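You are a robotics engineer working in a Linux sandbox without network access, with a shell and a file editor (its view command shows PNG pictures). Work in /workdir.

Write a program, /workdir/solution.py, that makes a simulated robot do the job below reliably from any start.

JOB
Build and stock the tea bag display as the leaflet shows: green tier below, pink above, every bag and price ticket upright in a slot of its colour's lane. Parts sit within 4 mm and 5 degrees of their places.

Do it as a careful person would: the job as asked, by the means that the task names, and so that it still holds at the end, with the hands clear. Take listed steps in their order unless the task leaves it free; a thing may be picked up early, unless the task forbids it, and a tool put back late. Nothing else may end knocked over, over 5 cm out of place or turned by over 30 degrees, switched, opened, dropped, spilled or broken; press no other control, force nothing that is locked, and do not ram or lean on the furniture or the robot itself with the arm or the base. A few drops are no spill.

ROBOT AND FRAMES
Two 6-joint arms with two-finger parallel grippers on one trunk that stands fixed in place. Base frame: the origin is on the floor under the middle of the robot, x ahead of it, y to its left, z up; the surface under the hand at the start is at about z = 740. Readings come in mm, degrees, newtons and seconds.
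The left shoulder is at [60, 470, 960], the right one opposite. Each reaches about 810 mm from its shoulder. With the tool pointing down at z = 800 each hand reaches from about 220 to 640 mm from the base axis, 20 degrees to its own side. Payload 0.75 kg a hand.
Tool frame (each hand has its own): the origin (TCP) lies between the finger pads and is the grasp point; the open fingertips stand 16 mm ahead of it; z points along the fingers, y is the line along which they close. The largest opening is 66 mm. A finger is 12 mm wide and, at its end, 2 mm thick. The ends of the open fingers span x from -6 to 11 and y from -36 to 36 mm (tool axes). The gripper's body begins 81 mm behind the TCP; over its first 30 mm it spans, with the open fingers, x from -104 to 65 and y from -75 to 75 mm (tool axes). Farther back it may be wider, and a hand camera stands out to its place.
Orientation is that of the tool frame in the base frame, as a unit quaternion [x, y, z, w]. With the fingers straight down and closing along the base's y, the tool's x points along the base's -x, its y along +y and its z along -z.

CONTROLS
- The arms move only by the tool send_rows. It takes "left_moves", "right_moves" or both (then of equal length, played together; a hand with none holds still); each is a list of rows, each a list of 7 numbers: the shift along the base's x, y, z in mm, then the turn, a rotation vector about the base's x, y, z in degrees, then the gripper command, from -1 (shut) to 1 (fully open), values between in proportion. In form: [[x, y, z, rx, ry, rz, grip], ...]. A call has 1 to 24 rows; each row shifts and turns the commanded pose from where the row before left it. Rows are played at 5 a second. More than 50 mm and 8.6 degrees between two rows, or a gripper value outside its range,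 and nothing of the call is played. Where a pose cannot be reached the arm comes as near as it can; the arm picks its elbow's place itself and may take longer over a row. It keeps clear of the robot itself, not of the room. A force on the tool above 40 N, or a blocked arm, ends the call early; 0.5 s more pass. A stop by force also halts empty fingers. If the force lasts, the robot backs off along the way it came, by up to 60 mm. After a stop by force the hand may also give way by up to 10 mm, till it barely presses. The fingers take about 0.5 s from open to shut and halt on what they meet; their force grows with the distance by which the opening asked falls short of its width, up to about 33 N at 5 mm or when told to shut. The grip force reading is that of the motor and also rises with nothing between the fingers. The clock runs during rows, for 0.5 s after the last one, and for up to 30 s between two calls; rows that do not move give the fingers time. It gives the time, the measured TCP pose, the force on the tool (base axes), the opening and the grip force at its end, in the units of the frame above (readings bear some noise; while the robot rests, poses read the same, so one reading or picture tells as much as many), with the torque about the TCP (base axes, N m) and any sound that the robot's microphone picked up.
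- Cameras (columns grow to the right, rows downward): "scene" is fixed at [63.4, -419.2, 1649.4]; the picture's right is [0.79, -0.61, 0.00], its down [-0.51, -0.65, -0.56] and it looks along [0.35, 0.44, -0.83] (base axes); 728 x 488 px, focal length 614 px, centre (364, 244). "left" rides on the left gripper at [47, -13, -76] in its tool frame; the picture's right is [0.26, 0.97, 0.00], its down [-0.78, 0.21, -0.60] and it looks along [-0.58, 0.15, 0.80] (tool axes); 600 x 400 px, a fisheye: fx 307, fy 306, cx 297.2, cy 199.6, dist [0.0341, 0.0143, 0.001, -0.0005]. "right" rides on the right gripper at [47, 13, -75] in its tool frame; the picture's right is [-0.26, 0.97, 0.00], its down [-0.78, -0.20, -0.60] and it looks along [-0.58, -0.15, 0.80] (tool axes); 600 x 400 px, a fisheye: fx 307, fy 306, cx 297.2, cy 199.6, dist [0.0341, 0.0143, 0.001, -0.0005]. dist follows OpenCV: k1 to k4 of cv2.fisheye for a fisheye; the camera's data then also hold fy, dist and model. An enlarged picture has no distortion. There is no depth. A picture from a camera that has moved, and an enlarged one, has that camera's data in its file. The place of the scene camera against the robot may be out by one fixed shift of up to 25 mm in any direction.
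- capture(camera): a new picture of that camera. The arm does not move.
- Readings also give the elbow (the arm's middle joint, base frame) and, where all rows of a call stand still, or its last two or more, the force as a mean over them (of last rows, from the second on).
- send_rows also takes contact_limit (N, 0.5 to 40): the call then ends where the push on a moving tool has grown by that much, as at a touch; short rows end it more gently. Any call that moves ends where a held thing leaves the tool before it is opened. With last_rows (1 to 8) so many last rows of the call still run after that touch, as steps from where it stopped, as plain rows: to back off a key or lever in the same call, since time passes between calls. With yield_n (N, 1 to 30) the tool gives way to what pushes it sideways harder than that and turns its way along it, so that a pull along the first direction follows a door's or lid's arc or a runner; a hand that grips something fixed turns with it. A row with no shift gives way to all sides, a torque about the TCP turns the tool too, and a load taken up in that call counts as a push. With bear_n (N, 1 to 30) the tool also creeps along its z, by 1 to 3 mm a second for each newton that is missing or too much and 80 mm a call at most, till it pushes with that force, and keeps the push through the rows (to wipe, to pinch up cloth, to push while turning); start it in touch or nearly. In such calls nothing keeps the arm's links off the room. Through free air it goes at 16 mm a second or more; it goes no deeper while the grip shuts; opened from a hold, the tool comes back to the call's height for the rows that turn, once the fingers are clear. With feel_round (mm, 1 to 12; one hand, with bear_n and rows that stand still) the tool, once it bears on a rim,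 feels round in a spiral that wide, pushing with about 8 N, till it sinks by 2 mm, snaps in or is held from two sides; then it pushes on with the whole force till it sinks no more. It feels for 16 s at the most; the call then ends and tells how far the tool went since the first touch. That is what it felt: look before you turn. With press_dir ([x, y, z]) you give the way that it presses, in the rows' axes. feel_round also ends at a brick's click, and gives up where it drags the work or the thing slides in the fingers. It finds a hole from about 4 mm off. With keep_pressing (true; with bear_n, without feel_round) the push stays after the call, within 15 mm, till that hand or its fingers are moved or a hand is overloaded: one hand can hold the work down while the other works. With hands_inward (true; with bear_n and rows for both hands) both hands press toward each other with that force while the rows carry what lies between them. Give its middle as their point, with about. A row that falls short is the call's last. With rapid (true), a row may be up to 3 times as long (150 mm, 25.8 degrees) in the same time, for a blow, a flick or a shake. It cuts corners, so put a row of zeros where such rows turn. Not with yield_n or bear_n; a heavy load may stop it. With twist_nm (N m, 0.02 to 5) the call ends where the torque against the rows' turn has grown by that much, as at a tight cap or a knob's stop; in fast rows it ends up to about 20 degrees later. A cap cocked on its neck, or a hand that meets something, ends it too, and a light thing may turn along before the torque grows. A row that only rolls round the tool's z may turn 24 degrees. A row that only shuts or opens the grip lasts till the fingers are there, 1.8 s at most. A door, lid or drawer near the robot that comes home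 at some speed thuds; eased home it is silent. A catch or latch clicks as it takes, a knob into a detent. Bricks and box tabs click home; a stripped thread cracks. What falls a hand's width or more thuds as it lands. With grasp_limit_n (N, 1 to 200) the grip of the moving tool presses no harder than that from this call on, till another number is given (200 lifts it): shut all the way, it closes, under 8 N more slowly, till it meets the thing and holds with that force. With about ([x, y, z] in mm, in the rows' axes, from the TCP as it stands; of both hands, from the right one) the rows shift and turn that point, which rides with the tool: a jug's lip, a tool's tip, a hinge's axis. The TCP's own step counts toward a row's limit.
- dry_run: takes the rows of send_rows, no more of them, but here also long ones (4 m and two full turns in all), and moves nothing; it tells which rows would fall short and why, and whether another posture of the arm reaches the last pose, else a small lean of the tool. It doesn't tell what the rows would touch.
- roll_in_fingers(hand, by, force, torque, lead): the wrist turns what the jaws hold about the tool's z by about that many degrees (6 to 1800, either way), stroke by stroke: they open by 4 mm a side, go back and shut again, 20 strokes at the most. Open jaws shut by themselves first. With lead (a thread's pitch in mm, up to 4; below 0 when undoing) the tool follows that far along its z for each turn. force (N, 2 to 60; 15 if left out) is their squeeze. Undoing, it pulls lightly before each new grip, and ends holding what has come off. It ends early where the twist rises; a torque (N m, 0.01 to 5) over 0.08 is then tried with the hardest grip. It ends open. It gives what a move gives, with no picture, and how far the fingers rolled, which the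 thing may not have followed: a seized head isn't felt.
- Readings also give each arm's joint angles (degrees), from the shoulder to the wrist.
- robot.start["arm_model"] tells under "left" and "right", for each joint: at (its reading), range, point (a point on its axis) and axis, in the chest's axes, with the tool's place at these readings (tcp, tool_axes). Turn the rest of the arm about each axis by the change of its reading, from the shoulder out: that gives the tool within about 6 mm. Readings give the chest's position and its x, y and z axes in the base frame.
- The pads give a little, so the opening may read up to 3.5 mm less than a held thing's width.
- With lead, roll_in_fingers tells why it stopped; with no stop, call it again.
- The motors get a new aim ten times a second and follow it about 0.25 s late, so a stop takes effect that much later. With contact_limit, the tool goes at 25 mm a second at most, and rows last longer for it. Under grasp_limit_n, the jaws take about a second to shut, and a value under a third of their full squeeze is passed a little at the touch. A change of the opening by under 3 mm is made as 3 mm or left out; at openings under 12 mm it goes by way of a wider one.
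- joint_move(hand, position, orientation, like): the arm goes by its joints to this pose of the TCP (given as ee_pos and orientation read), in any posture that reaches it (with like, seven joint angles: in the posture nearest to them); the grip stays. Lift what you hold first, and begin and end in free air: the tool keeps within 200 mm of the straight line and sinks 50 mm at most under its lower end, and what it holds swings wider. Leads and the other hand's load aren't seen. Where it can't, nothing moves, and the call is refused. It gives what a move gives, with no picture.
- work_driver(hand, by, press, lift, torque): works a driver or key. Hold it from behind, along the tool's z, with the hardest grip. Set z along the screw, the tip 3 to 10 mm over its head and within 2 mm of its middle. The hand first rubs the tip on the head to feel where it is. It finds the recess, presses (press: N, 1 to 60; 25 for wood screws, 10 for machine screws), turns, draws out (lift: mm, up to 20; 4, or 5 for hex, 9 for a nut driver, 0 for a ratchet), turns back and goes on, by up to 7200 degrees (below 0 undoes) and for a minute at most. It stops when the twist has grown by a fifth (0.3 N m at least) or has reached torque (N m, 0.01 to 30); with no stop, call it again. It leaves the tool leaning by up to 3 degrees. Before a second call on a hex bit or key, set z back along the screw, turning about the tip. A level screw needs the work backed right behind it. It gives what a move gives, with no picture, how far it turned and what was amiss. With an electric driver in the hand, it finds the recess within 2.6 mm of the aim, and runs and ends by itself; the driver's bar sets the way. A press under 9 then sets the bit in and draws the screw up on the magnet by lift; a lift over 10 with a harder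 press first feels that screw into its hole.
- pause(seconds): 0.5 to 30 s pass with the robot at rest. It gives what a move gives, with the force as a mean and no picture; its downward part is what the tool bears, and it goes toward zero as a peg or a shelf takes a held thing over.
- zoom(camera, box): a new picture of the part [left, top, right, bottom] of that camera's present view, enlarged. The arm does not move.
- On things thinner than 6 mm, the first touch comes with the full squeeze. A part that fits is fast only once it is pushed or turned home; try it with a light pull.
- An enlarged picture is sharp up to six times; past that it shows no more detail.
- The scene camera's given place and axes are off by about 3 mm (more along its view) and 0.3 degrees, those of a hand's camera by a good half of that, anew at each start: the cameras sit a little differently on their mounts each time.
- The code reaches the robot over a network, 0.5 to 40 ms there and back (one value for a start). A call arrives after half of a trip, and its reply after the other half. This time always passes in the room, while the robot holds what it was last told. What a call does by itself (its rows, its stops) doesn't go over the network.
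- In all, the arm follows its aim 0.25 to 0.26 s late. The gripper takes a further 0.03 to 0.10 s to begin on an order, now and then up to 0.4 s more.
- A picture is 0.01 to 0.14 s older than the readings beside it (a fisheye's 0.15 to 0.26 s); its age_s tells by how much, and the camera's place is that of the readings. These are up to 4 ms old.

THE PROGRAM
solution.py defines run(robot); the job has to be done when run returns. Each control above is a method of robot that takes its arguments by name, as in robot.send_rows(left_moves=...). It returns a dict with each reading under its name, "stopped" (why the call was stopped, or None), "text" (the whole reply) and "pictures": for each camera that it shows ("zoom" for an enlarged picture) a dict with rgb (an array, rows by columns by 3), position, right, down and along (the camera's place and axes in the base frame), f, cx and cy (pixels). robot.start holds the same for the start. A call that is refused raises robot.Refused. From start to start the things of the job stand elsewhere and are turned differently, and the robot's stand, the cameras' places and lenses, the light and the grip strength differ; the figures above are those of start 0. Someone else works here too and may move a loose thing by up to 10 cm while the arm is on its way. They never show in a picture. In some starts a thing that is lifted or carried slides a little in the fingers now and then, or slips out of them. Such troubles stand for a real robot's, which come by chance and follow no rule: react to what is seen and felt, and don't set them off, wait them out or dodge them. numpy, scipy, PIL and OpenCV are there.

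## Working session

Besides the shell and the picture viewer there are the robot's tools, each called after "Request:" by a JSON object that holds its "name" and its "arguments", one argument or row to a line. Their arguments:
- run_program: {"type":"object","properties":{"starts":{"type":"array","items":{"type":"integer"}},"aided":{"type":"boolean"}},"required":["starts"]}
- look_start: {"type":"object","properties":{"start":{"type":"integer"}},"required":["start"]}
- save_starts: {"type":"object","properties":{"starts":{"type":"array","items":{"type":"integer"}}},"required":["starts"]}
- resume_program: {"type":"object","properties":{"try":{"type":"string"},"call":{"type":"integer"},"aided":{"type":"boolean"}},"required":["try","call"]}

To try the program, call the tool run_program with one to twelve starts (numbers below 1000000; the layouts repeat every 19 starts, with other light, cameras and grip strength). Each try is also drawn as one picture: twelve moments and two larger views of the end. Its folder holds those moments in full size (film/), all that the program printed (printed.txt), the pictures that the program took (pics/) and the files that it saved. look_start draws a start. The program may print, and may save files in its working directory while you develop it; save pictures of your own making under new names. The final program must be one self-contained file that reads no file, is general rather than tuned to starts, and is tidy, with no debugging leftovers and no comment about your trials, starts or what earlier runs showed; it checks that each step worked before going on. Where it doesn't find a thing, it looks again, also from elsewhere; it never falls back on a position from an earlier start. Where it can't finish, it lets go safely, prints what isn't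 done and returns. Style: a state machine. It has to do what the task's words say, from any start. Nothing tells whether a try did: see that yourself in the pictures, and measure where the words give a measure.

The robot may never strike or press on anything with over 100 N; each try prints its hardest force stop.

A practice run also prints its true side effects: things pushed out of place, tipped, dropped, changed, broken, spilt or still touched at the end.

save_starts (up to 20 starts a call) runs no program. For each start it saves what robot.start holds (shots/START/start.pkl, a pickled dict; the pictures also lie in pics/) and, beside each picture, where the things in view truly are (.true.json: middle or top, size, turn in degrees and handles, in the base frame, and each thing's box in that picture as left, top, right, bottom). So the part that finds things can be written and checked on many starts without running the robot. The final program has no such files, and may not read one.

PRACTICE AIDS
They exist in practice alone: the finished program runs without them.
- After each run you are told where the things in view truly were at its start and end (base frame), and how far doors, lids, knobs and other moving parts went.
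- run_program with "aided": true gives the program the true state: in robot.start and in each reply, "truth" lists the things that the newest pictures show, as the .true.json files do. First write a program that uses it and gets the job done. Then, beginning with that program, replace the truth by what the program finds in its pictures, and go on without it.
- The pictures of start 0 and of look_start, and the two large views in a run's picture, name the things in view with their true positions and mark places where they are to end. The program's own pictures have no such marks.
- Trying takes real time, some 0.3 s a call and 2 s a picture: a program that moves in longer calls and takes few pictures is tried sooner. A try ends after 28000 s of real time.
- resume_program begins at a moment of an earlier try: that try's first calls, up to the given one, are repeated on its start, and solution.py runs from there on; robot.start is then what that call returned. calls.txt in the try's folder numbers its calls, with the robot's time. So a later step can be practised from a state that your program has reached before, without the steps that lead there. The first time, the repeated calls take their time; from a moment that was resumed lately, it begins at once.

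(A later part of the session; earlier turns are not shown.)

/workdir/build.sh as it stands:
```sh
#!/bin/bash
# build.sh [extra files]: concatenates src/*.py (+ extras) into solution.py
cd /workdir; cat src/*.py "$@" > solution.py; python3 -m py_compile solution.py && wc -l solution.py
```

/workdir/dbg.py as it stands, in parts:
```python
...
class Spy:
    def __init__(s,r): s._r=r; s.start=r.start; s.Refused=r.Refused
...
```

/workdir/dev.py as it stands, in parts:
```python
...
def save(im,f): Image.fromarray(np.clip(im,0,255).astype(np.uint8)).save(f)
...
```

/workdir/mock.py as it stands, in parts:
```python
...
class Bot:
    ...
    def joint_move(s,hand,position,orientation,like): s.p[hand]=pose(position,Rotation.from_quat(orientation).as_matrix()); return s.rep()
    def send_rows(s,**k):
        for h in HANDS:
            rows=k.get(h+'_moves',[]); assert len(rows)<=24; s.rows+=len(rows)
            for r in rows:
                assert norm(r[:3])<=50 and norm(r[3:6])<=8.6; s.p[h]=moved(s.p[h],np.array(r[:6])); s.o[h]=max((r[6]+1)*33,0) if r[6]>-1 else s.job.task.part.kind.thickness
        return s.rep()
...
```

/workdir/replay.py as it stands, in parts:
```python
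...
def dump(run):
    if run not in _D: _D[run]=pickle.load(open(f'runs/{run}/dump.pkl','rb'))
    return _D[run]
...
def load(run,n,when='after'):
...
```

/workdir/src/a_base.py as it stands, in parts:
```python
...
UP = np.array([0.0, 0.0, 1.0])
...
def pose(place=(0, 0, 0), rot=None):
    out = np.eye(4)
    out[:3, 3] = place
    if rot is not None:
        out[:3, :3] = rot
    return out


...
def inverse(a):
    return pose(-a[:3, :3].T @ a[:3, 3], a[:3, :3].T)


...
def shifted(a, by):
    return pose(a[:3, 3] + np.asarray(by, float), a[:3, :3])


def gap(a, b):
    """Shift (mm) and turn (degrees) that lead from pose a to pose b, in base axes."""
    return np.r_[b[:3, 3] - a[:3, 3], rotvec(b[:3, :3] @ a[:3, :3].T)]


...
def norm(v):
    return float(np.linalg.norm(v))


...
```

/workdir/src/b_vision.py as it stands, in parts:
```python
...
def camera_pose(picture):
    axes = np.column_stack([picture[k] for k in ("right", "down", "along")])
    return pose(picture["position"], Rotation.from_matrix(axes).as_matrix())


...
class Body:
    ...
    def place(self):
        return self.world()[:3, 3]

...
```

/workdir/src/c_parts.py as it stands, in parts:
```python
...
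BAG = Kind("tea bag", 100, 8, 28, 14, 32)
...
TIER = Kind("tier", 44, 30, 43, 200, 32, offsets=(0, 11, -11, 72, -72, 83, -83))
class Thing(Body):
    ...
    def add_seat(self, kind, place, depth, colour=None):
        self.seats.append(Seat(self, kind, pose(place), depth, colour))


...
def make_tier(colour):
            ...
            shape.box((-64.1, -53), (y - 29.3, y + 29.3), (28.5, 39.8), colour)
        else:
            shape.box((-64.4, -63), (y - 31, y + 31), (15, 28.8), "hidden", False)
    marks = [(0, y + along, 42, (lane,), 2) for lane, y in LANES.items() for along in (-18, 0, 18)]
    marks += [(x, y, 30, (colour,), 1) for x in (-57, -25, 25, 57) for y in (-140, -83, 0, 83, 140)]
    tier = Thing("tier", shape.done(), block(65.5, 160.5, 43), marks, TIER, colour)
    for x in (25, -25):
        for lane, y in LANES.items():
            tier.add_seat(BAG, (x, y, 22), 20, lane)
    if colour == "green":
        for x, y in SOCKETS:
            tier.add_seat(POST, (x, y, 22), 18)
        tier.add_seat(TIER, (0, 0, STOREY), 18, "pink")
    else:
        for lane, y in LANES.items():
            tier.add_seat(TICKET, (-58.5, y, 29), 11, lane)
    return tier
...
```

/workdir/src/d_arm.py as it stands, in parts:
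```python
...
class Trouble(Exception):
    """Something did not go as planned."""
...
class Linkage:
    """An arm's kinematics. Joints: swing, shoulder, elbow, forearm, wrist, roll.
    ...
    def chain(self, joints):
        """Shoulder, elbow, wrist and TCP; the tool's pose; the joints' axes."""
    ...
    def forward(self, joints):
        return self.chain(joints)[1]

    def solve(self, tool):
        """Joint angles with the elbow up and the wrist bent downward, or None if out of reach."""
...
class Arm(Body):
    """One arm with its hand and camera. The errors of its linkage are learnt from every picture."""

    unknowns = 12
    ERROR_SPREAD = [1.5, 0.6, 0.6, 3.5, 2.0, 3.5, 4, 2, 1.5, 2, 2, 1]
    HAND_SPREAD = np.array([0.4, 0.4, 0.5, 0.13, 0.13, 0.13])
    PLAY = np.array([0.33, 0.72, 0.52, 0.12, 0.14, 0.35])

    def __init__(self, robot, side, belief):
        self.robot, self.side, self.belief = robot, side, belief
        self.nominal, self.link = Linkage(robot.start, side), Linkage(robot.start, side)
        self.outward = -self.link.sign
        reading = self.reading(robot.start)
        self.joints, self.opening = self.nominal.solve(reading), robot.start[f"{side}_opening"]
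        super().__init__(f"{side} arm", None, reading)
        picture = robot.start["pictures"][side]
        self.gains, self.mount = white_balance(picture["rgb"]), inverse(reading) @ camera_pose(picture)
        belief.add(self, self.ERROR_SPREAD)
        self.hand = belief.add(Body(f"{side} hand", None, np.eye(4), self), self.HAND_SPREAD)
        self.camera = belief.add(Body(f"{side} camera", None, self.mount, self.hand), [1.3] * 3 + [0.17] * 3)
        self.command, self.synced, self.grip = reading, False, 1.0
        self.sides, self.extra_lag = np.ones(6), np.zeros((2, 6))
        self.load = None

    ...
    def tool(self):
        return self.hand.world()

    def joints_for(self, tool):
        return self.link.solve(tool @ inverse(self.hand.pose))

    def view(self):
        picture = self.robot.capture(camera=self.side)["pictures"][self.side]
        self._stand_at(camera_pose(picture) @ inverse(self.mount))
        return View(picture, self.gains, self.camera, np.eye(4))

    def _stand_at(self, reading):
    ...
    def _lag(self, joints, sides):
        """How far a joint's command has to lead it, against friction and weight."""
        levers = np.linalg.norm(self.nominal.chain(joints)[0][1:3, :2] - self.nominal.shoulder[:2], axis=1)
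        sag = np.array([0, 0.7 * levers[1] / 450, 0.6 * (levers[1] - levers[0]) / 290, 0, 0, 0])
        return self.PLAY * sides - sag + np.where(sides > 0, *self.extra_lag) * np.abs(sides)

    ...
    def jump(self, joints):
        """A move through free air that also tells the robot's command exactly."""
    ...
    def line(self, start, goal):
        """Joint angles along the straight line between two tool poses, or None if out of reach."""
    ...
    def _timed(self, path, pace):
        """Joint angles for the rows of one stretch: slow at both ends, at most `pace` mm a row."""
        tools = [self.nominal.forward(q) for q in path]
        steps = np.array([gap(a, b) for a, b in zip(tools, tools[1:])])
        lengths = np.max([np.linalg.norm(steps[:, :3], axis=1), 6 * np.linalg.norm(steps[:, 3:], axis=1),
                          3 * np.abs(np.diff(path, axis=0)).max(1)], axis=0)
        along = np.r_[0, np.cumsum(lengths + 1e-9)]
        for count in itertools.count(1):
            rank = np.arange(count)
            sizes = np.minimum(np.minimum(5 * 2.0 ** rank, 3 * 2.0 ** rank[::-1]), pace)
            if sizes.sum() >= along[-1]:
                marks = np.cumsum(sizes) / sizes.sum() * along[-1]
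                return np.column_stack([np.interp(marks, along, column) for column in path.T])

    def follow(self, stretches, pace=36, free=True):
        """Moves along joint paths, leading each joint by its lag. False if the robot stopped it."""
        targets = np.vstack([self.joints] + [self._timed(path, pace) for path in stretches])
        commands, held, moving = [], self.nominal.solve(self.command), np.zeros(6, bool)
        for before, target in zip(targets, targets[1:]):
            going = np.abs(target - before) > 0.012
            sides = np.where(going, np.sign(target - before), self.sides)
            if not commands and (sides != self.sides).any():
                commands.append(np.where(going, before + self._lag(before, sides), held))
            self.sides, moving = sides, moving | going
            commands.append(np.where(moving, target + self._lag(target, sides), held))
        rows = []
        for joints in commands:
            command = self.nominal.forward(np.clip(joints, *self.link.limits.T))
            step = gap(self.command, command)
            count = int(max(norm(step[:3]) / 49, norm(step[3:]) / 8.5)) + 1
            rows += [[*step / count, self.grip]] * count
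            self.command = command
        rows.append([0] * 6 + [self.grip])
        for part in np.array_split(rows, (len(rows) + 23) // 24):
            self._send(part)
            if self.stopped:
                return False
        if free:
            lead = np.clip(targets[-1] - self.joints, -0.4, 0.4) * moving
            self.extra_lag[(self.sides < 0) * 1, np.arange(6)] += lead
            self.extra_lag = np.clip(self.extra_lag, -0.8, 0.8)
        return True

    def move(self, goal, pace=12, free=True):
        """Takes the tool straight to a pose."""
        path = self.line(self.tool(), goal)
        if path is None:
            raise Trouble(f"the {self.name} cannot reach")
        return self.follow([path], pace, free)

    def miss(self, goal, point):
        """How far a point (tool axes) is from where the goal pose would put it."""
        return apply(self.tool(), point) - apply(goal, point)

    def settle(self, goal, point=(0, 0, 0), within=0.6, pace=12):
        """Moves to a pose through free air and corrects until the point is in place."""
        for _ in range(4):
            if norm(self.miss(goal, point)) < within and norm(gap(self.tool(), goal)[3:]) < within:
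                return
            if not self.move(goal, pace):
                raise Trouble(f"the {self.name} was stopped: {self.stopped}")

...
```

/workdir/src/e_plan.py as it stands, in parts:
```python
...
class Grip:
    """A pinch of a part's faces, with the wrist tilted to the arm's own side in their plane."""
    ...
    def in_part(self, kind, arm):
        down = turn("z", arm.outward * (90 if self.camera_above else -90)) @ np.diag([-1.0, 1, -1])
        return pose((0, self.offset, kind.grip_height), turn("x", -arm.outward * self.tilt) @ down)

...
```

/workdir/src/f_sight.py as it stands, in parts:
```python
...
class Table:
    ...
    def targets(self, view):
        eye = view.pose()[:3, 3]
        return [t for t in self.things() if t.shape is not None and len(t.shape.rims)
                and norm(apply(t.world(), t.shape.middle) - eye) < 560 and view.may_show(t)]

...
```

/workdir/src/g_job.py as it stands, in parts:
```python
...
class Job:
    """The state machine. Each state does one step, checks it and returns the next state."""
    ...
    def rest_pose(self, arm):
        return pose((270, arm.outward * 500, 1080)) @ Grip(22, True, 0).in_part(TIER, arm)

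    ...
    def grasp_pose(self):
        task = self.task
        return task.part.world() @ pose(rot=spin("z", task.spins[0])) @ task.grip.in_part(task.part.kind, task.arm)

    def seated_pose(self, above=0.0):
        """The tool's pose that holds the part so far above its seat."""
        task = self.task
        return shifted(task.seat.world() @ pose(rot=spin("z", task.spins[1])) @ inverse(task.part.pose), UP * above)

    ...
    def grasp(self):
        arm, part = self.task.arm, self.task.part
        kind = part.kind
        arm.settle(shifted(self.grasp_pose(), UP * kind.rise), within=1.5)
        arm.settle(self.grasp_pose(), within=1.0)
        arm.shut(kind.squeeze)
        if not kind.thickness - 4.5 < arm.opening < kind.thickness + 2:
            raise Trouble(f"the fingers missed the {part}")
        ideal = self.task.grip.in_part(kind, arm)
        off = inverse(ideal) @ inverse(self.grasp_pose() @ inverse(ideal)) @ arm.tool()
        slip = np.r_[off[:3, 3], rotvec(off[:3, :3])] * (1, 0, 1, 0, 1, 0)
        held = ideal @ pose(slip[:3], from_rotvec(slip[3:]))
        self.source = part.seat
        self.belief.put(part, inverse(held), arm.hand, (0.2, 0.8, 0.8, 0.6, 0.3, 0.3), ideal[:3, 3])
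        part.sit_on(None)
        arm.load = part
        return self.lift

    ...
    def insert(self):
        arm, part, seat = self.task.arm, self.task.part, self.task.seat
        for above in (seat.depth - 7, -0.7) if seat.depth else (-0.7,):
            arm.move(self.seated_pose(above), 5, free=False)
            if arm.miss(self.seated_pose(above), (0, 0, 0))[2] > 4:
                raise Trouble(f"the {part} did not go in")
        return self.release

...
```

```bash
cd /workdir && cat > /tmp/t.py <<'E'
from replay import *
log,st=pickle.load(open('runs/011_start0/log.pkl','rb'))
np.set_printoptions(precision=2,formatter={'float':lambda x:f'{x:5.2f}'})
L=Linkage(st,'right'); rd=lambda r:pose(r['right_ee_pos'],Rotation.from_quat(r['right_orientation']).as_matrix())
M=inverse(rd(st))@camera_pose(st['pictures']['right'])
print(list(log[0]['r'].keys()))
for e in log[:66]:
    r=e['r']; s=f"{e['tag']:5} "
    if 'right_ee_pos' in r:
        q=np.array(r['right_joint angles'])[L.USED]; s+=f"cmd-q {L.solve(e['cmd'])-q} read-FK {gap(L.forward(q),rd(r))}"
    if e['cam']: s+=f" cam-FK {gap(L.forward(q),e['cam']['right']@inverse(M))}" if 'q' in dir() else ''
    print(s)
E
./py /tmp/t.py
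```

```text
['stopped', 'text', 'taken']
cap   
still cmd-q [ 0.13 -0.56 -0.96 -0.16 -0.31  0.67] read-FK [-0.57  0.07 -0.18 -0.13  0.11 -0.05]
still cmd-q [ 0.13 -0.56 -0.96 -0.16 -0.31  0.67] read-FK [-0.47  0.17 -0.08 -0.13  0.11 -0.05]
still cmd-q [ 0.13 -0.56 -0.96 -0.16 -0.31  0.67] read-FK [-0.37  0.27  0.02 -0.13  0.11 -0.05]
cap    cam-FK [-1.36 -0.62 -0.63 -0.05 -0.06 -0.02]
pause cmd-q [ 0.13 -0.56 -0.86 -0.16 -0.31  0.67] read-FK [-0.49  0.04 -0.38 -0.04  0.02 -0.08]
cap    cam-FK [-1.44 -0.69 -1.04 -0.08 -0.01 -0.04]
j0    cmd-q [ 0.43 -0.56 -0.86 -0.16 -0.31  0.47] read-FK [-0.49  0.14 -0.28  0.06  0.07 -0.11]
j0    cmd-q [ 0.23 -0.66 -0.56  0.24 -0.31  0.07] read-FK [-0.39 -0.12 -0.40 -0.07  0.03  0.01]
j0    cmd-q [ 0.23 -0.66 -0.56  0.24 -0.31 -0.13] read-FK [ 0.24 -0.22 -0.30 -0.07 -0.04 -0.10]
j0    cmd-q [ 0.23 -0.66 -0.56  0.24 -0.31 -0.13] read-FK [-0.23 -0.12 -0.20 -0.09  0.04  0.02]
j0    cmd-q [-0.07 -0.76 -0.46  0.24 -0.31 -0.13] read-FK [-0.41 -0.33  0.13 -0.09  0.04  0.02]
j0    cmd-q [-0.27 -0.76 -0.46  0.24 -0.31 -0.13] read-FK [-0.06 -0.26  0.23 -0.17 -0.01 -0.05]
j0    cmd-q [-0.17 -0.76 -0.46  0.24 -0.41 -0.13] read-FK [-0.57  0.21 -0.09 -0.01  0.04  0.10]
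j0    cmd-q [-0.17 -0.76 -0.46  0.24 -0.41 -0.13] read-FK [-0.39  0.53  0.01 -0.09  0.02  0.07]
j0    cmd-q [-0.17 -0.76 -0.46  0.14 -0.41 -0.13] read-FK [-0.11  0.33  0.03 -0.08 -0.06  0.06]
j0    cmd-q [-0.37 -0.76 -0.46  0.14 -0.41 -0.13] read-FK [ 0.25  0.01 -0.07  0.00 -0.11 -0.02]
j0    cmd-q [-0.17 -0.86 -0.46  0.04 -0.41 -0.03] read-FK [-0.09  0.42  0.57  0.01 -0.12 -0.06]
j0    cmd-q [ 0.13 -0.76 -0.46  0.04 -0.31 -0.03] read-FK [-0.39  0.19 -0.44 -0.13  0.02 -0.04]
j0    cmd-q [ 0.43 -0.76 -0.46 -0.06 -0.11  0.07] read-FK [-0.53  0.06 -0.40  0.01  0.11  0.03]
j0    cmd-q [ 0.33 -0.76 -0.46 -0.06 -0.11  0.07] read-FK [-0.19 -0.07 -0.40  0.01  0.05 -0.05]
cap    cam-FK [-1.15 -0.83 -1.15 -0.10 -0.04 -0.07]
j1    cmd-q [ 0.23 -0.46 -0.56 -0.06 -0.01  0.07] read-FK [ 0.31  0.10  0.45  0.08 -0.03 -0.04]
j1    cmd-q [ 0.23 -0.36 -0.56 -0.06  0.19  0.17] read-FK [ 0.36  0.17  0.69  0.08  0.02 -0.06]
j1    cmd-q [ 0.23 -0.16 -0.56 -0.06  0.19  0.27] read-FK [ 0.01  0.13  0.06 -0.01 -0.00 -0.14]
j1    cmd-q [ 0.23 -0.26 -0.56  0.04  0.09  0.17] read-FK [-0.35  0.12 -0.31 -0.02  0.09 -0.01]
j1    cmd-q [ 0.23 -0.76 -0.56  0.04 -0.11  0.07] read-FK [-0.47 -0.12  0.27  0.02  0.00  0.06]
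j1    cmd-q [ 0.23 -1.16 -0.56 -0.06  0.19  0.07] read-FK [-0.19 -0.16  0.25 -0.07  0.03 -0.10]
j1    cmd-q [ 0.23 -1.46 -0.56 -0.06 -0.21  0.07] read-FK [-0.35 -0.07 -0.67 -0.14  0.04 -0.09]
j1    cmd-q [ 0.23 -1.86 -0.56  0.24 -0.11  0.07] read-FK [-0.20  0.18 -0.69 -0.16 -0.03 -0.04]
j1    cmd-q [ 0.23 -1.86 -0.66  0.14  0.09  0.07] read-FK [ 0.14  0.03  0.44  0.08 -0.05 -0.10]
j1    cmd-q [ 0.23 -1.86 -0.66 -0.06  0.19  0.07] read-FK [ 0.04 -0.03  0.25 -0.07  0.01 -0.13]
j1    cmd-q [ 0.23 -2.06 -0.56  0.14 -0.31 -0.03] read-FK [ 0.12  0.16  0.47 -0.01 -0.08  0.01]
j1    cmd-q [ 0.23 -1.56 -0.56  0.04  0.19 -0.03] read-FK [ 0.26  0.17  0.24 -0.06 -0.11  0.02]
j1    cmd-q [ 0.23 -1.16 -0.46  0.04 -0.11  0.07] read-FK [-0.25 -0.03 -0.51 -0.08  0.09 -0.02]
j1    cmd-q [ 0.23 -0.76 -0.46  0.04 -0.11  0.07] read-FK [-0.35  0.07 -0.41 -0.10  0.07  0.06]
cap    cam-FK [-1.51 -0.88 -0.78 -0.07 -0.06 -0.02]
j2    cmd-q [ 0.23 -0.76 -0.06  0.04 -0.11  0.07] read-FK [-0.55 -0.03 -0.51 -0.10  0.07  0.06]
j2    cmd-q [ 0.13 -0.76  0.04  0.04 -0.21  0.07] read-FK [ 0.29 -0.21  0.37  0.03 -0.05 -0.03]
j2    cmd-q [ 0.13 -0.76  0.14  0.04 -0.21  0.07] read-FK [ 0.43 -0.12  0.07 -0.09 -0.08 -0.08]
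j2    cmd-q [ 0.13 -0.76 -0.06  0.04 -0.11  0.07] read-FK [ 0.27 -0.22 -0.05 -0.13 -0.01 -0.06]
j2    cmd-q [ 0.13 -0.76 -0.46  0.04  0.09  0.07] read-FK [ 0.24 -0.14 -0.10 -0.02  0.06 -0.01]
j2    cmd-q [ 0.13 -0.76 -0.86  0.04 -0.21  0.07] read-FK [ 0.14 -0.11 -0.17  0.01  0.00 -0.07]
j2    cmd-q [ 0.13 -0.76 -1.16 -0.06 -0.21  0.07] read-FK [ 0.22 -0.16 -0.45 -0.11  0.02 -0.12]
j2    cmd-q [ 0.13 -0.76 -0.86  0.24 -0.01 -0.03] read-FK [-0.12 -0.27 -0.52 -0.07 -0.01 -0.04]
j2    cmd-q [ 0.13 -0.76 -0.86  0.24 -0.01 -0.03] read-FK [-0.07 -0.38 -0.72 -0.11  0.01 -0.01]
j2    cmd-q [ 0.13 -0.76 -0.76  0.24 -0.11 -0.03] read-FK [-0.15 -0.31 -0.75 -0.07  0.11  0.01]
j2    cmd-q [ 0.13 -0.86 -0.86  0.24 -0.21 -0.03] read-FK [-0.29 -0.05  0.15  0.09 -0.06 -0.06]
j2    cmd-q [ 0.13 -0.86 -0.46  0.24 -0.11 -0.03] read-FK [-0.35 -0.06  0.26  0.02  0.01 -0.03]
j2    cmd-q [ 0.13 -0.86 -0.16  0.24 -0.11 -0.03] read-FK [-0.35  0.07  0.47  0.09 -0.06 -0.03]
j2    cmd-q [ 0.13 -0.86 -0.56  0.24  0.29 -0.03] read-FK [-0.24  0.24  0.26  0.02 -0.06 -0.04]
cap    cam-FK [-1.25 -0.89 -0.17 -0.04 -0.12 -0.01]
j3    cmd-q [ 0.13 -0.86 -0.56  0.14 -0.31 -0.03] read-FK [-0.25  0.43  0.41 -0.04  0.04 -0.03]
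j3    cmd-q [ 0.13 -0.86 -0.46  0.44 -0.51 -0.03] read-FK [-0.33  0.32 -0.12 -0.06  0.05 -0.07]
j3    cmd-q [ 0.13 -0.86 -0.46  0.04 -0.11 -0.03] read-FK [-0.34 -0.03 -0.18 -0.04 -0.05  0.07]
j3    cmd-q [ 0.13 -0.86 -0.46  0.34 -0.11 -0.03] read-FK [-0.34 -0.03 -0.18 -0.04 -0.05  0.07]
j3    cmd-q [ 0.13 -0.86 -0.46  0.04 -0.11 -0.03] read-FK [-0.34  0.07 -0.18 -0.04 -0.05  0.07]
j3    cmd-q [ 0.13 -0.86 -0.56  0.04 -0.01 -0.03] read-FK [ 0.02  0.14  0.51  0.09 -0.07 -0.02]
j3    cmd-q [ 0.13 -0.86 -0.56 -0.26 -0.01 -0.03] read-FK [ 0.02  0.14  0.41 -0.08 -0.09  0.06]
j3    cmd-q [ 0.13 -0.86 -0.56 -0.16  0.09 -0.03] read-FK [-0.22  0.40  0.28  0.04  0.02 -0.06]
j3    cmd-q [ 0.13 -0.86 -0.56 -0.16  0.19 -0.03] read-FK [-0.27  0.24 -0.04 -0.08  0.02  0.09]
j3    cmd-q [ 0.13 -0.86 -0.36  0.04 -0.51 -0.03] read-FK [-0.62 -0.08 -0.34 -0.09  0.13  0.04]
j3    cmd-q [ 0.13 -0.86 -0.36 -0.26 -0.51 -0.03] read-FK [-0.52  0.02 -0.24 -0.09  0.13  0.04]
j3    cmd-q [ 0.13 -0.86 -0.36  0.04 -0.51 -0.03] read-FK [-0.52  0.02 -0.24 -0.01  0.05  0.02]
j3    cmd-q [ 0.13 -0.86 -0.36  0.14  0.09  0.07] read-FK [-0.32 -0.17 -0.40 -0.13  0.00 -0.09]
j3    cmd-q [ 0.13 -0.86 -0.46 -0.06  0.19  0.07] read-FK [-0.60  0.28 -0.11 -0.03  0.08 -0.02]
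```

```bash
cd /workdir && cat > /tmp/t.py <<'E'
from replay import *
log,st=pickle.load(open('runs/011_start0/log.pkl','rb'))
L=Linkage(st,'right'); rd=lambda r:pose(r['right_ee_pos'],Rotation.from_quat(r['right_orientation']).as_matrix())
E=[e for e in log if 'right_ee_pos' in e['r']]
C=np.array([L.solve(e['cmd']) for e in E]); Q=np.array([np.array(e['r']['right_joint angles'])[L.USED] for e in E])
im=np.full((900,1400,3),255,np.uint8); n=len(E)
for j in range(6):
    for h in (slice(0,n//2),slice(n//2,n)):
        base=C[h][0,j]
        for A,c in ((C,(0,0,255)),(Q,(220,0,0))):
            pts=np.column_stack([np.arange(n)[h]*7.8+10,75+150*j-(A[h,j]-base-(0.8 if j in(1,2) else 0))*35]).astype(np.int32); cv2.polylines(im,[pts],False,c,1,cv2.LINE_AA)
    cv2.line(im,(0,150*j),(1400,150*j),(180,180,180))
save(im,'/tmp/m.png'); print(C[0],C[-1]); print(E[5]['r']['text'])
E
./py /tmp/t.py
```

```text
[ 46.63  26.34  76.64  17.14  60.59 130.17] [ 24.6   22.12  82.23  21.94  66.22 107.06]
time_s: 13.6
left_ee_pos: [267.4, 499.2, 1123.7]
left_orientation: [-0.694, 0.694, -0.134, -0.134]
left_ft_force: [2.1, 0.1, 2.1]
left_torque: [0.08, -0.04, -0.08]
left_opening: 66.0
left_grip_force: 0.1
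left_joint angles: [-26.5, -23.3, 0.0, 103.7, 20.6, 108.6, 68.5]
left_elbow: [2.8, 441.0, 1259.1]
right_ee_pos: [386.3, -45.5, 940.6]
right_orientation: [0.691, 0.698, 0.131, -0.133]
right_ft_force: [-4.3, -6.1, -0.4]
right_torque: [-0.01, -0.07, 0.06]
right_opening: 66.0
right_grip_force: 0.1
right_joint angles: [47.0, 27.0, 0.0, 77.2, 16.9, 60.9, 130.1]
right_elbow: [188.9, -331.0, 1200.2]
right joints allow a turn about the tool's z of: [40.0, -300.0]
chest position: [0.1, -0.0, 960.0]
chest axes: [[1.0, 0.0, 0.0], [0.0, 1.0, 0.0], [0.0, 0.0, 1.0]]
```

View /tmp/m.png

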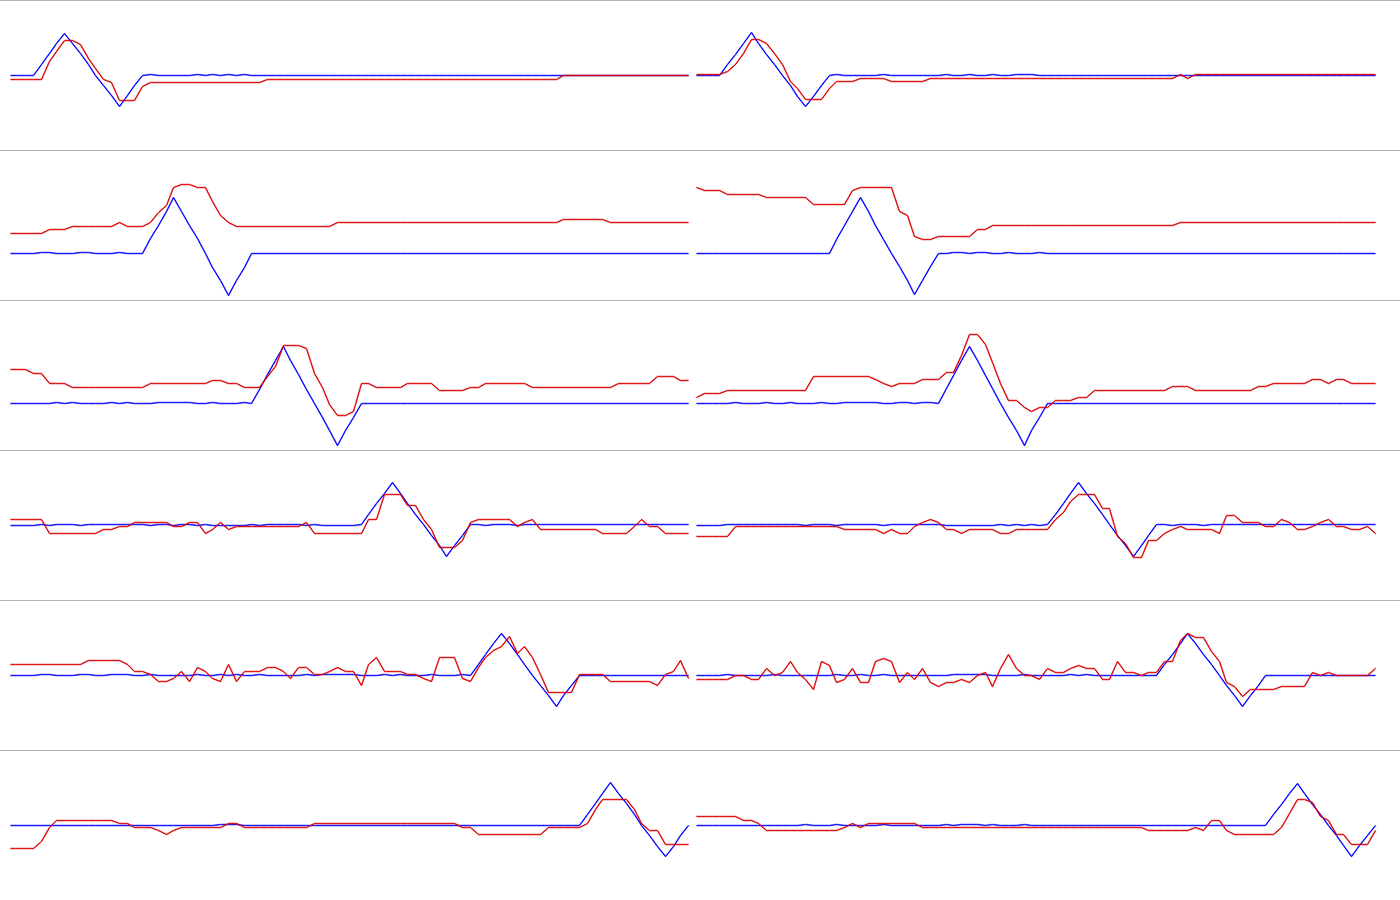

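```bash
cd /workdir && tail -1 runs/010_start0/log.txt; cat > t_lag.py <<'E'
from replay import *
rows=[]
for run in sys.argv[1:]:
    D=dump(run); st=D.get('start') or pickle.load(open('shots/0/start.pkl','rb'))
    for m in D['moves']:
        if not m['free'] or not m['ok']: continue
        L=Linkage(st,m['side']); P=L.chain(m['q'])[0]; lev=np.linalg.norm(P[:,:2]-P[0,:2],axis=1)
        size=norm(gap(L.forward(m['q0']),L.forward(m['goal']))[:3]); ax=L.chain(m['q'])[2]; tool=L.forward(m['q'])
        G=np.cross(tool[:3,2],-UP)@ax.T; Gx=np.cross(tool[:3,0],-UP)@ax.T
        rows.append((m['cmd']-m['q'],m['sides'],np.abs(m['goal']-m['q0']),lev,size,m['load']=='tier',G,Gx,m['q']-m['goal']))
lag,sd,tr,lev,size,load,G,Gx,err=[np.array(x) for x in zip(*rows)]
for name,sel in (('big',size>60),('mid',(size>12)&(size<=60)),('small',size<=12)):
    print(name,sel.sum(),'err sd',err[sel].std(0))
    for j in range(6):
        k=sel&(tr[:,j]>0.15)
        g=[np.ones(len(k)),lev[:,2]/450,(lev[:,2]-lev[:,1])/290,G[:,3],G[:,4],Gx[:,5]][j]
        A=np.column_stack([sd[:,j],g]+([sd[:,j]*0+load] if j else []))[k]
        if len(A)<6: continue
        c=np.linalg.lstsq(A,lag[k,j],rcond=None)[0]; print('  j',j,'n',k.sum(),'play,sag,load',c,'res',round((A@c-lag[k,j]).std(),2))
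E
./py t_lag.py 008_start0 009_start0 010_start0
```

```text
real 157.62011408805847 cpu 12.160167478
big 59 err sd [0.16 0.45 0.4  0.22 0.31 0.22]
  j 0 n 59 play,sag,load [ 0.31 -0.02] res 0.13
  j 1 n 59 play,sag,load [ 0.51 -0.96 -0.25] res 0.3
  j 2 n 59 play,sag,load [ 0.47 -0.62 -0.12] res 0.33
  j 3 n 58 play,sag,load [ 0.15 -0.52 -0.  ] res 0.13
  j 4 n 59 play,sag,load [ 0.13 -0.25  0.09] res 0.23
  j 5 n 58 play,sag,load [ 0.33 -1.16 -0.01] res 0.17
mid 11 err sd [0.06 0.43 0.4  0.29 0.29 0.38]
  j 1 n 11 play,sag,load [ 0.65 -1.19 -0.56] res 0.28
  j 2 n 8 play,sag,load [ 0.59 -0.63  0.47] res 0.24
  j 3 n 11 play,sag,load [ 0.07 -0.71 -0.1 ] res 0.25
  j 4 n 11 play,sag,load [ 0.23 -0.77 -0.21] res 0.21
  j 5 n 11 play,sag,load [  0.33 -11.93   0.16] res 0.32
small 40 err sd [0.13 0.15 0.38 0.28 0.3  0.28]
  j 0 n 11 play,sag,load [ 0.27 -0.04] res 0.1
  j 1 n 14 play,sag,load [ 0.65 -1.18  0.01] res 0.15
  j 2 n 26 play,sag,load [ 0.42 -0.5  -0.19] res 0.33
  j 3 n 23 play,sag,load [ 0.12 -0.46  0.03] res 0.21
  j 4 n 24 play,sag,load [0.09 0.1  0.1 ] res 0.26
  j 5 n 24 play,sag,load [ 0.22 -0.2  -0.01] res 0.27
```

```bash
cd /workdir && cat > exp3.py <<'E'

import pickle
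def run(robot):
    job=Job(robot); arm=job.arms[1]; log=[]; L=arm.nominal
    def rec(tag,r): log.append(dict(tag=tag,cmd=arm.command.copy(),r={k:v for k,v in r.items() if k not in('pictures','truth')}))
    for a in job.arms: a.jump(a.joints_for(job.rest_pose(a)))
    T=pose((400,0,900))@Grip(22,True,0).in_part(TIER,arm); arm.jump(L.solve(T)); z=[[0]*6+[1]]
    def rows(tag,steps,**k):
        arm.command=shifted(arm.command,UP*sum(steps)); rec(tag,robot.send_rows(right_moves=[[0,0,float(s),0,0,0,1] for s in steps]+z,**k))
    for i in range(8): rows('tiny',[0.01])
    for name,steps,k in (('one',[16],{}),('slow',[2]*8,{}),('creep',[4,4,4,2,1,.5,.25,.125,.125],{}),('limit',[16],dict(contact_limit=30))):
        for i in range(10): rows('up',steps,**k); rows(name,[-s for s in steps],**k)
    for i in range(10):
        for s in (16,-16):
            arm.command=c=shifted(arm.command,UP*s)
            rec('joint' if s<0 else 'up',robot.joint_move(hand='right',position=c[:3,3].tolist(),orientation=Rotation.from_matrix(c[:3,:3]).as_quat().tolist(),like=np.insert(arm.joints,2,0).tolist()))
    pickle.dump((log,{k:v for k,v in robot.start.items()}),open('log.pkl','wb'))
E
./build.sh exp3.py
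cat > /tmp/t.py <<'E'
from replay import *
log,st=pickle.load(open(sorted(glob.glob('runs/*/log.pkl'))[-1],'rb'))
np.set_printoptions(precision=2,formatter={'float':lambda x:f'{x:5.2f}'})
L=Linkage(st,'right'); rd=lambda r:pose(r['right_ee_pos'],Rotation.from_quat(r['right_orientation']).as_matrix())
t=0
for e in log:
    r=e['r']; q=np.array(r['right_joint angles'])[L.USED]; dt=r['time_s']-t; t=r['time_s']
    if e['tag']!='up': print(f"{e['tag']:5} {dt:.1f}s",L.solve(e['cmd'])-q,gap(e['cmd'],rd(r))[:3])
E
```

```text
1519 solution.py
```

Request:
{"name": "run_program", "arguments": {
  "starts": [0]
}}

```text
start 0: the program ran to its end; ended at 171 s after 111 calls; force stops 0; side effects: none; picture: runs/012_start0/film.png
truly, at the start (base frame, mm): green rack tier middle [539.0, 53.0, 761.0], turned -88.0 degrees; pink rack tier middle [365.0, 39.0, 761.0], turned -91.0 degrees; yellow-tagged tea bag middle [355.0, 312.0, 799.0], turned -90.0 degrees; red-tagged tea bag middle [401.0, 312.0, 799.0], turned -90.0 degrees; blue-tagged tea bag middle [447.0, 312.0, 799.0], turned -90.0 degrees; blue-tagged tea bag middle [493.0, 312.0, 799.0], turned -90.0 degrees; yellow-tagged tea bag middle [539.0, 312.0, 799.0], turned -90.0 degrees; red-tagged tea bag middle [585.0, 312.0, 799.0], turned -90.0 degrees; red-tagged tea bag middle [310.0, -192.0, 799.0], turned -91.0 degrees; blue-tagged tea bag middle [356.0, -193.0, 799.0], turned -91.0 degrees; yellow-tagged tea bag middle [402.0, -193.0, 799.0], turned -91.0 degrees; red-tagged tea bag middle [448.0, -194.0, 799.0], turned -91.0 degrees; yellow-tagged tea bag middle [494.0, -195.0, 799.0], turned -91.0 degrees; blue-tagged tea bag middle [540.0, -195.0, 799.0], turned -91.0 degrees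; rack post middle [378.0, -319.0, 815.0], turned -58.0 degrees; rack post middle [418.0, -294.0, 815.0], turned -58.0 degrees
truly, at the end (base frame, mm): green rack tier middle [539.0, 53.0, 761.0], turned -88.0 degrees; pink rack tier middle [365.0, 39.0, 761.0], turned -91.0 degrees; yellow-tagged tea bag middle [355.0, 312.0, 799.0], turned -90.0 degrees; red-tagged tea bag middle [401.0, 312.0, 799.0], turned -90.0 degrees; blue-tagged tea bag middle [447.0, 312.0, 799.0], turned -90.0 degrees; blue-tagged tea bag middle [493.0, 312.0, 799.0], turned -90.0 degrees; yellow-tagged tea bag middle [539.0, 312.0, 799.0], turned -90.0 degrees; red-tagged tea bag middle [585.0, 312.0, 799.0], turned -90.0 degrees; red-tagged tea bag middle [310.0, -192.0, 799.0], turned -91.0 degrees; blue-tagged tea bag middle [356.0, -193.0, 799.0], turned -91.0 degrees; yellow-tagged tea bag middle [402.0, -193.0, 799.0], turned -91.0 degrees; red-tagged tea bag middle [448.0, -194.0, 799.0], turned -91.0 degrees; yellow-tagged tea bag middle [494.0, -195.0, 799.0], turned -91.0 degrees; blue-tagged tea bag middle [540.0, -195.0, 799.0], turned -91.0 degrees; rack post middle [378.0, -319.0, 815.0], turned -58.0 degrees; rack post middle [418.0, -294.0, 815.0], turned -58.0 degrees
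```

```bash
cd /workdir && ./py /tmp/t.py
```

```text
tiny  7.7s [-0.17 -0.48 -1.13  0.26  0.00  0.01] [-3.45 -3.07 -11.43]
tiny  0.9s [-0.17 -0.48 -1.13  0.26  0.00  0.01] [-3.35 -2.97 -11.44]
tiny  0.9s [-0.17 -0.48 -1.03  0.26  0.00  0.01] [-3.25 -2.97 -11.45]
tiny  0.9s [-0.17 -0.48 -1.03  0.26  0.01  0.01] [-3.15 -2.87 -11.46]
tiny  0.9s [-0.17 -0.48 -1.03  0.26  0.01  0.01] [-3.15 -2.77 -11.47]
tiny  0.9s [-0.17 -0.48 -1.04  0.26  0.01  0.01] [-3.05 -2.77 -11.48]
tiny  0.9s [-0.17 -0.48 -1.04  0.26  0.11  0.01] [-3.05 -2.77 -11.49]
tiny  1.0s [-0.17 -0.48 -1.04  0.26  0.11  0.01] [-2.95 -2.67 -11.50]
one   0.9s [-0.07 -0.48 -0.64  0.36  0.01 -0.49] [-2.05 -2.07 -9.70]
one   0.9s [-0.07 -0.48 -0.74  0.36  0.01 -0.49] [-2.15 -2.27 -10.00]
one   0.9s [-0.07 -0.48 -0.94  0.26  0.31 -0.39] [-2.15 -2.07 -11.30]
one   1.0s [-0.07 -0.48 -0.64  0.36  0.21 -0.49] [-1.25 -1.57 -9.20]
one   0.9s [-0.07 -0.58 -0.34  0.36  0.01 -0.59] [-1.05 -1.27 -7.90]
one   0.9s [-0.07 -0.58 -0.64  0.36  0.11 -0.59] [-1.65 -1.97 -9.90]
one   0.9s [-0.07 -0.58 -0.74  0.36  0.21 -0.59] [-1.75 -2.07 -10.50]
one   0.9s [-0.07 -0.58 -0.44  0.36  0.11 -0.49] [-1.25 -1.17 -8.60]
one   0.9s [-0.07 -0.58 -0.64  0.36  0.21 -0.49] [-1.25 -1.27 -9.50]
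one   0.9s [-0.07 -0.58 -0.14  0.36 -0.19 -0.49] [-0.95 -0.97 -6.90]
slow  2.3s [-0.07 -0.68 -0.14  0.36  0.01 -0.49] [-0.65 -0.77 -8.20]
slow  2.3s [-0.07 -0.68 -0.04  0.36 -0.19 -0.59] [-0.75 -0.77 -8.10]
slow  2.3s [-0.07 -0.78  0.36  0.36 -0.49 -0.59] [-0.35 -0.07 -6.00]
slow  2.3s [-0.07 -0.78  0.26  0.36 -0.29 -0.49] [-0.45 -0.17 -6.80]
slow  2.3s [-0.07 -0.78 -0.54  0.36  0.21 -0.59] [-1.15 -1.67 -11.60]
slow  2.3s [-0.07 -0.78 -0.24  0.26 -0.29 -0.19] [-1.45 -1.27 -9.90]
slow  2.3s [-0.07 -0.78 -0.04  0.26 -0.39 -0.39] [-1.15 -1.17 -8.90]
slow  2.3s [-0.07 -0.78 -0.24  0.36 -0.19 -0.49] [-1.25 -1.67 -10.00]
slow  2.3s [-0.07 -0.78 -0.04  0.26 -0.29 -0.39] [-0.85 -0.87 -8.90]
slow  2.3s [-0.07 -0.78 -0.14  0.26 -0.09 -0.29] [-0.85 -0.67 -9.90]
creep 2.5s [-0.07 -0.88 -0.34  0.26 -0.19 -0.29] [-1.45 -1.37 -10.80]
creep 2.5s [-0.07 -0.88 -0.24  0.26 -0.19 -0.29] [-1.45 -1.47 -10.70]
creep 2.5s [-0.07 -0.88 -0.14  0.26 -0.19 -0.29] [-0.95 -1.07 -10.20]
creep 2.6s [-0.07 -0.88 -0.14  0.26 -0.19 -0.39] [-1.05 -1.17 -10.40]
creep 2.5s [-0.07 -0.88 -0.04  0.26 -0.19 -0.29] [-0.65 -1.07 -9.40]
creep 2.5s [-0.07 -0.88 -0.14  0.26 -0.19 -0.29] [-0.95 -1.07 -10.20]
creep 2.5s [-0.07 -0.88 -0.44  0.26 -0.09 -0.29] [-1.15 -1.67 -11.70]
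creep 2.6s [-0.07 -0.88 -0.24  0.26 -0.19 -0.29] [-1.15 -1.77 -11.40]
creep 2.5s [-0.07 -0.88 -0.24  0.26 -0.19 -0.29] [-1.15 -1.47 -10.90]
creep 2.5s [-0.07 -0.88 -0.24  0.26 -0.09 -0.29] [-0.85 -1.37 -10.60]
limit 1.4s [-0.07 -0.88 -0.04  0.26 -0.29 -0.29] [-0.85 -1.27 -9.60]
limit 1.3s [-0.07 -0.88  0.46  0.26 -0.49 -0.39] [-0.05 -0.17 -7.10]
limit 1.3s [-0.07 -0.88  0.26  0.36 -0.59 -0.49] [-0.45 -1.47 -8.80]
limit 1.3s [-0.07 -0.88  0.16  0.36 -0.59 -0.39] [-0.85 -1.27 -9.10]
limit 1.3s [-0.07 -0.88 -0.54  0.16  0.01 -0.09] [-1.55 -2.07 -13.10]
limit 1.3s [-0.07 -0.88 -0.74  0.26  0.11 -0.19] [-1.75 -2.37 -13.30]
limit 1.3s [-0.07 -0.88 -0.24  0.16 -0.09  0.01] [-1.05 -1.17 -10.70]
limit 1.3s [-0.07 -0.88 -0.94  0.26  0.21 -0.19] [-1.95 -2.97 -14.80]
limit 1.3s [-0.07 -0.88 -0.14  0.26 -0.19 -0.29] [-0.75 -1.47 -9.80]
limit 1.4s [-0.07 -0.88 -0.34  0.26 -0.19 -0.29] [-1.15 -1.87 -10.90]
joint 0.8s [-0.07 -0.88  0.06  0.26 -0.39 -0.29] [-0.65 -1.27 -9.20]
joint 0.8s [-0.07 -0.88 -0.14  0.26 -0.29 -0.39] [-0.85 -1.47 -9.70]
joint 0.7s [-0.07 -0.88  0.06  0.26 -0.39 -0.39] [-0.65 -1.37 -8.80]
joint 0.8s [-0.07 -0.88 -0.04  0.26 -0.39 -0.39] [-0.75 -1.47 -9.40]
joint 0.8s [-0.07 -0.88 -0.04  0.26 -0.39 -0.39] [-0.65 -1.37 -9.40]
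joint 0.8s [-0.07 -0.88 -0.14  0.26 -0.29 -0.29] [-0.85 -1.77 -10.60]
joint 0.7s [-0.07 -0.88 -0.14  0.26 -0.29 -0.29] [-0.85 -1.57 -10.20]
joint 0.7s [-0.07 -0.88  0.06  0.26 -0.29 -0.39] [-0.45 -1.27 -9.10]
joint 0.8s [-0.07 -0.88 -0.04  0.26 -0.39 -0.39] [-0.75 -1.47 -9.20]
joint 0.8s [-0.07 -0.88  0.06  0.26 -0.29 -0.39] [-0.65 -1.17 -9.10]
```

```bash
cd /workdir && python3 - <<'E'
s=open('src/d_arm.py').read()
s=s.replace("PLAY = np.array([0.33, 0.72, 0.52, 0.12, 0.14, 0.35])","PLAY = np.array([0.3, 0.68, 0.5, 0.16, 0.16, 0.32])")
s=s.replace("""        self._stand_at(camera_pose(picture) @ inverse(self.mount))
""","""        self._stand_at(pose(self.nominal.forward(self.joints)[:3, 3], (camera_pose(picture) @ inverse(self.mount))[:3, :3]))
""")
s=s.replace("""        levers = np.linalg.norm(self.nominal.chain(joints)[0][1:3, :2] - self.nominal.shoulder[:2], axis=1)
        sag = np.array([0, 0.7 * levers[1] / 450, 0.6 * (levers[1] - levers[0]) / 290, 0, 0, 0])
""","""        points, tool, axes = self.nominal.chain(joints)
        levers = np.linalg.norm(points[1:3, :2] - points[0, :2], axis=1)
        hanging = axes @ np.cross(UP, tool[:3, 2])
        sag = np.array([0, levers[1] / 390, (levers[1] - levers[0]) / 480, 0.5 * hanging[3], 0.3 * hanging[4], 0])
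""")
s=s.replace("np.minimum(5 * 2.0 ** rank, 3 * 2.0 ** rank[::-1]), pace)\n            if sizes.sum() >= along[-1]:","np.minimum(1.5 * 2.5 ** rank, 0.25 * 2.2 ** rank[::-1]), pace)\n            if sizes.sum() >= along[-1] and count > 3:")
s=s.replace("going = np.abs(target - before) > 0.012","going = np.abs(target - before) > 0.004 * pace_of(before, target)")
s=s.replace("lead = np.clip(targets[-1] - self.joints, -0.4, 0.4) * moving","lead = np.clip(targets[-1] - self.joints, -0.5, 0.5) * moving * self.LEARNING")
s=s.replace("    def __init__(self, robot, side, belief):","    LEARNING = np.array([0.6, 0.8, 0.7, 0.4, 0.4, 0.5])\n\n    def __init__(self, robot, side, belief):").replace("0.16, 0.32])\n\n    LEARNING","0.16, 0.32])\n    LEARNING")
# joints that hardly have to move keep their command
s=s.replace("""        commands, held, moving = [], self.nominal.solve(self.command), np.zeros(6, bool)
        for before, target in zip(targets, targets[1:]):
            going = np.abs(target - before) > 0.004 * pace_of(before, target)
            sides = np.where(going, np.sign(target - before), self.sides)
            if not commands and (sides != self.sides).any():
                commands.append(np.where(going, before + self._lag(before, sides), held))
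            self.sides, moving = sides, moving | going
""","""        commands, held, moving = [], self.nominal.solve(self.command), np.ptp(targets, axis=0) > 0.06
        for before, target in zip(targets, targets[1:]):
            sides = np.where(moving & (target != before), np.sign(target - before), self.sides)
            if not commands and (sides != self.sides).any():
                commands.append(np.where(moving, before + self._lag(before, sides), held))
            self.sides = sides
""")
s=s.replace("""        rows.append([0] * 6 + [self.grip])
""","")
s=s.replace('''    def settle(self, goal, point=(0, 0, 0), within=0.6, pace=12):
        """Moves to a pose through free air and corrects until the point is in place."""
        for _ in range(4):
            if norm(self.miss(goal, point)) < within and norm(gap(self.tool(), goal)[3:]) < within:
''','''    def settle(self, goal, point=(0, 0, 0), within=1.0, pace=12):
        """Moves to a pose through free air and corrects until the point is in place."""
        for _ in range(4):
            if norm(self.miss(goal, point) * (1, 1, 0.5)) < within and norm(gap(self.tool(), goal)[3:]) < 0.7 * within:
''')
open('src/d_arm.py','w').write(s)
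s=open('src/g_job.py').read()
s=s.replace("""        for above in (seat.depth - 7, -0.7) if seat.depth else (-0.7,):
            arm.move(self.seated_pose(above), 5, free=False)
            if arm.miss(self.seated_pose(above), (0, 0, 0))[2] > 4:
                raise Trouble(f"the {part} did not go in")
""","""        for above in (seat.depth - 9, -5) if seat.depth else (-4,):
            arm.move(self.seated_pose(above), 5, free=False)
            height = arm.miss(self.seated_pose(), (0, 0, 0))[2]
            if height > max(above + 6.5, seat.depth / 2, 5):
                raise Trouble(f"the {part} did not go in")
""")
s=s.replace("within=1.5)","within=2.5)").replace("arm.settle(self.grasp_pose(), within=1.0)","arm.settle(self.grasp_pose(), within=1.5)")
open('src/g_job.py','w').write(s)
s=open('src/c_parts.py').read()
s=s.replace("tier.add_seat(BAG, (x, y, 22), 20, lane)","tier.add_seat(BAG, (x, y, 22.5), 19.5, lane)")
open('src/c_parts.py','w').write(s)
E
./build.sh dbg.py
```

```text
1578 solution.py
```

Request:
{"name": "run_program", "arguments": {
  "starts": [0],
  "aided": true
}}

```text
start 0: the program ran to its end; ended at 878 s after 424 calls; force stops 0; side effects: none; picture: runs/013_start0/film.png
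truly, at the start (base frame, mm): green rack tier middle [539.0, 53.0, 761.0], turned -88.0 degrees; pink rack tier middle [365.0, 39.0, 761.0], turned -91.0 degrees; yellow-tagged tea bag middle [355.0, 312.0, 799.0], turned -90.0 degrees; red-tagged tea bag middle [401.0, 312.0, 799.0], turned -90.0 degrees; blue-tagged tea bag middle [447.0, 312.0, 799.0], turned -90.0 degrees; blue-tagged tea bag middle [493.0, 312.0, 799.0], turned -90.0 degrees; yellow-tagged tea bag middle [539.0, 312.0, 799.0], turned -90.0 degrees; red-tagged tea bag middle [585.0, 312.0, 799.0], turned -90.0 degrees; red-tagged tea bag middle [310.0, -192.0, 799.0], turned -91.0 degrees; blue-tagged tea bag middle [356.0, -193.0, 799.0], turned -91.0 degrees; yellow-tagged tea bag middle [402.0, -193.0, 799.0], turned -91.0 degrees; red-tagged tea bag middle [448.0, -194.0, 799.0], turned -91.0 degrees; yellow-tagged tea bag middle [494.0, -195.0, 799.0], turned -91.0 degrees; blue-tagged tea bag middle [540.0, -195.0, 799.0], turned -91.0 degrees; rack post middle [378.0, -319.0, 815.0], turned -58.0 degrees; rack post middle [418.0, -294.0, 815.0], turned -58.0 degrees
truly, at the end (base frame, mm): green rack tier middle [367.0, 27.0, 761.0], turned -90.0 degrees; pink rack tier middle [367.0, 27.0, 900.0], turned -90.0 degrees; yellow-tagged tea bag middle [344.0, 25.0, 954.0], turned -90.0 degrees; red-tagged tea bag middle [395.0, 108.0, 954.0], turned -91.0 degrees; blue-tagged tea bag middle [343.0, -57.0, 816.0], turned -90.0 degrees; blue-tagged tea bag middle [391.0, -56.0, 816.0], turned -90.0 degrees; yellow-tagged tea bag middle [392.0, 26.0, 954.0], turned -90.0 degrees; red-tagged tea bag middle [343.0, 110.0, 954.0], turned -90.0 degrees; red-tagged tea bag middle [394.0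, 111.0, 816.0], turned -90.0 degrees; blue-tagged tea bag middle [392.0, -55.0, 954.0], turned -91.0 degrees; yellow-tagged tea bag middle [394.0, 30.0, 816.0], turned -90.0 degrees; red-tagged tea bag middle [344.0, 112.0, 816.0], turned -90.0 degrees; yellow-tagged tea bag middle [343.0, 29.0, 816.0], turned -90.0 degrees; blue-tagged tea bag middle [344.0, -54.0, 954.0], turned -90.0 degrees; rack post middle [316.0, -117.0, 829.0], turned -40.0 degrees; rack post middle [318.0, 173.0, 829.0], turned 160.0 degrees
EXC approach Trouble('the blue price ticket or its place is out of reach')
```

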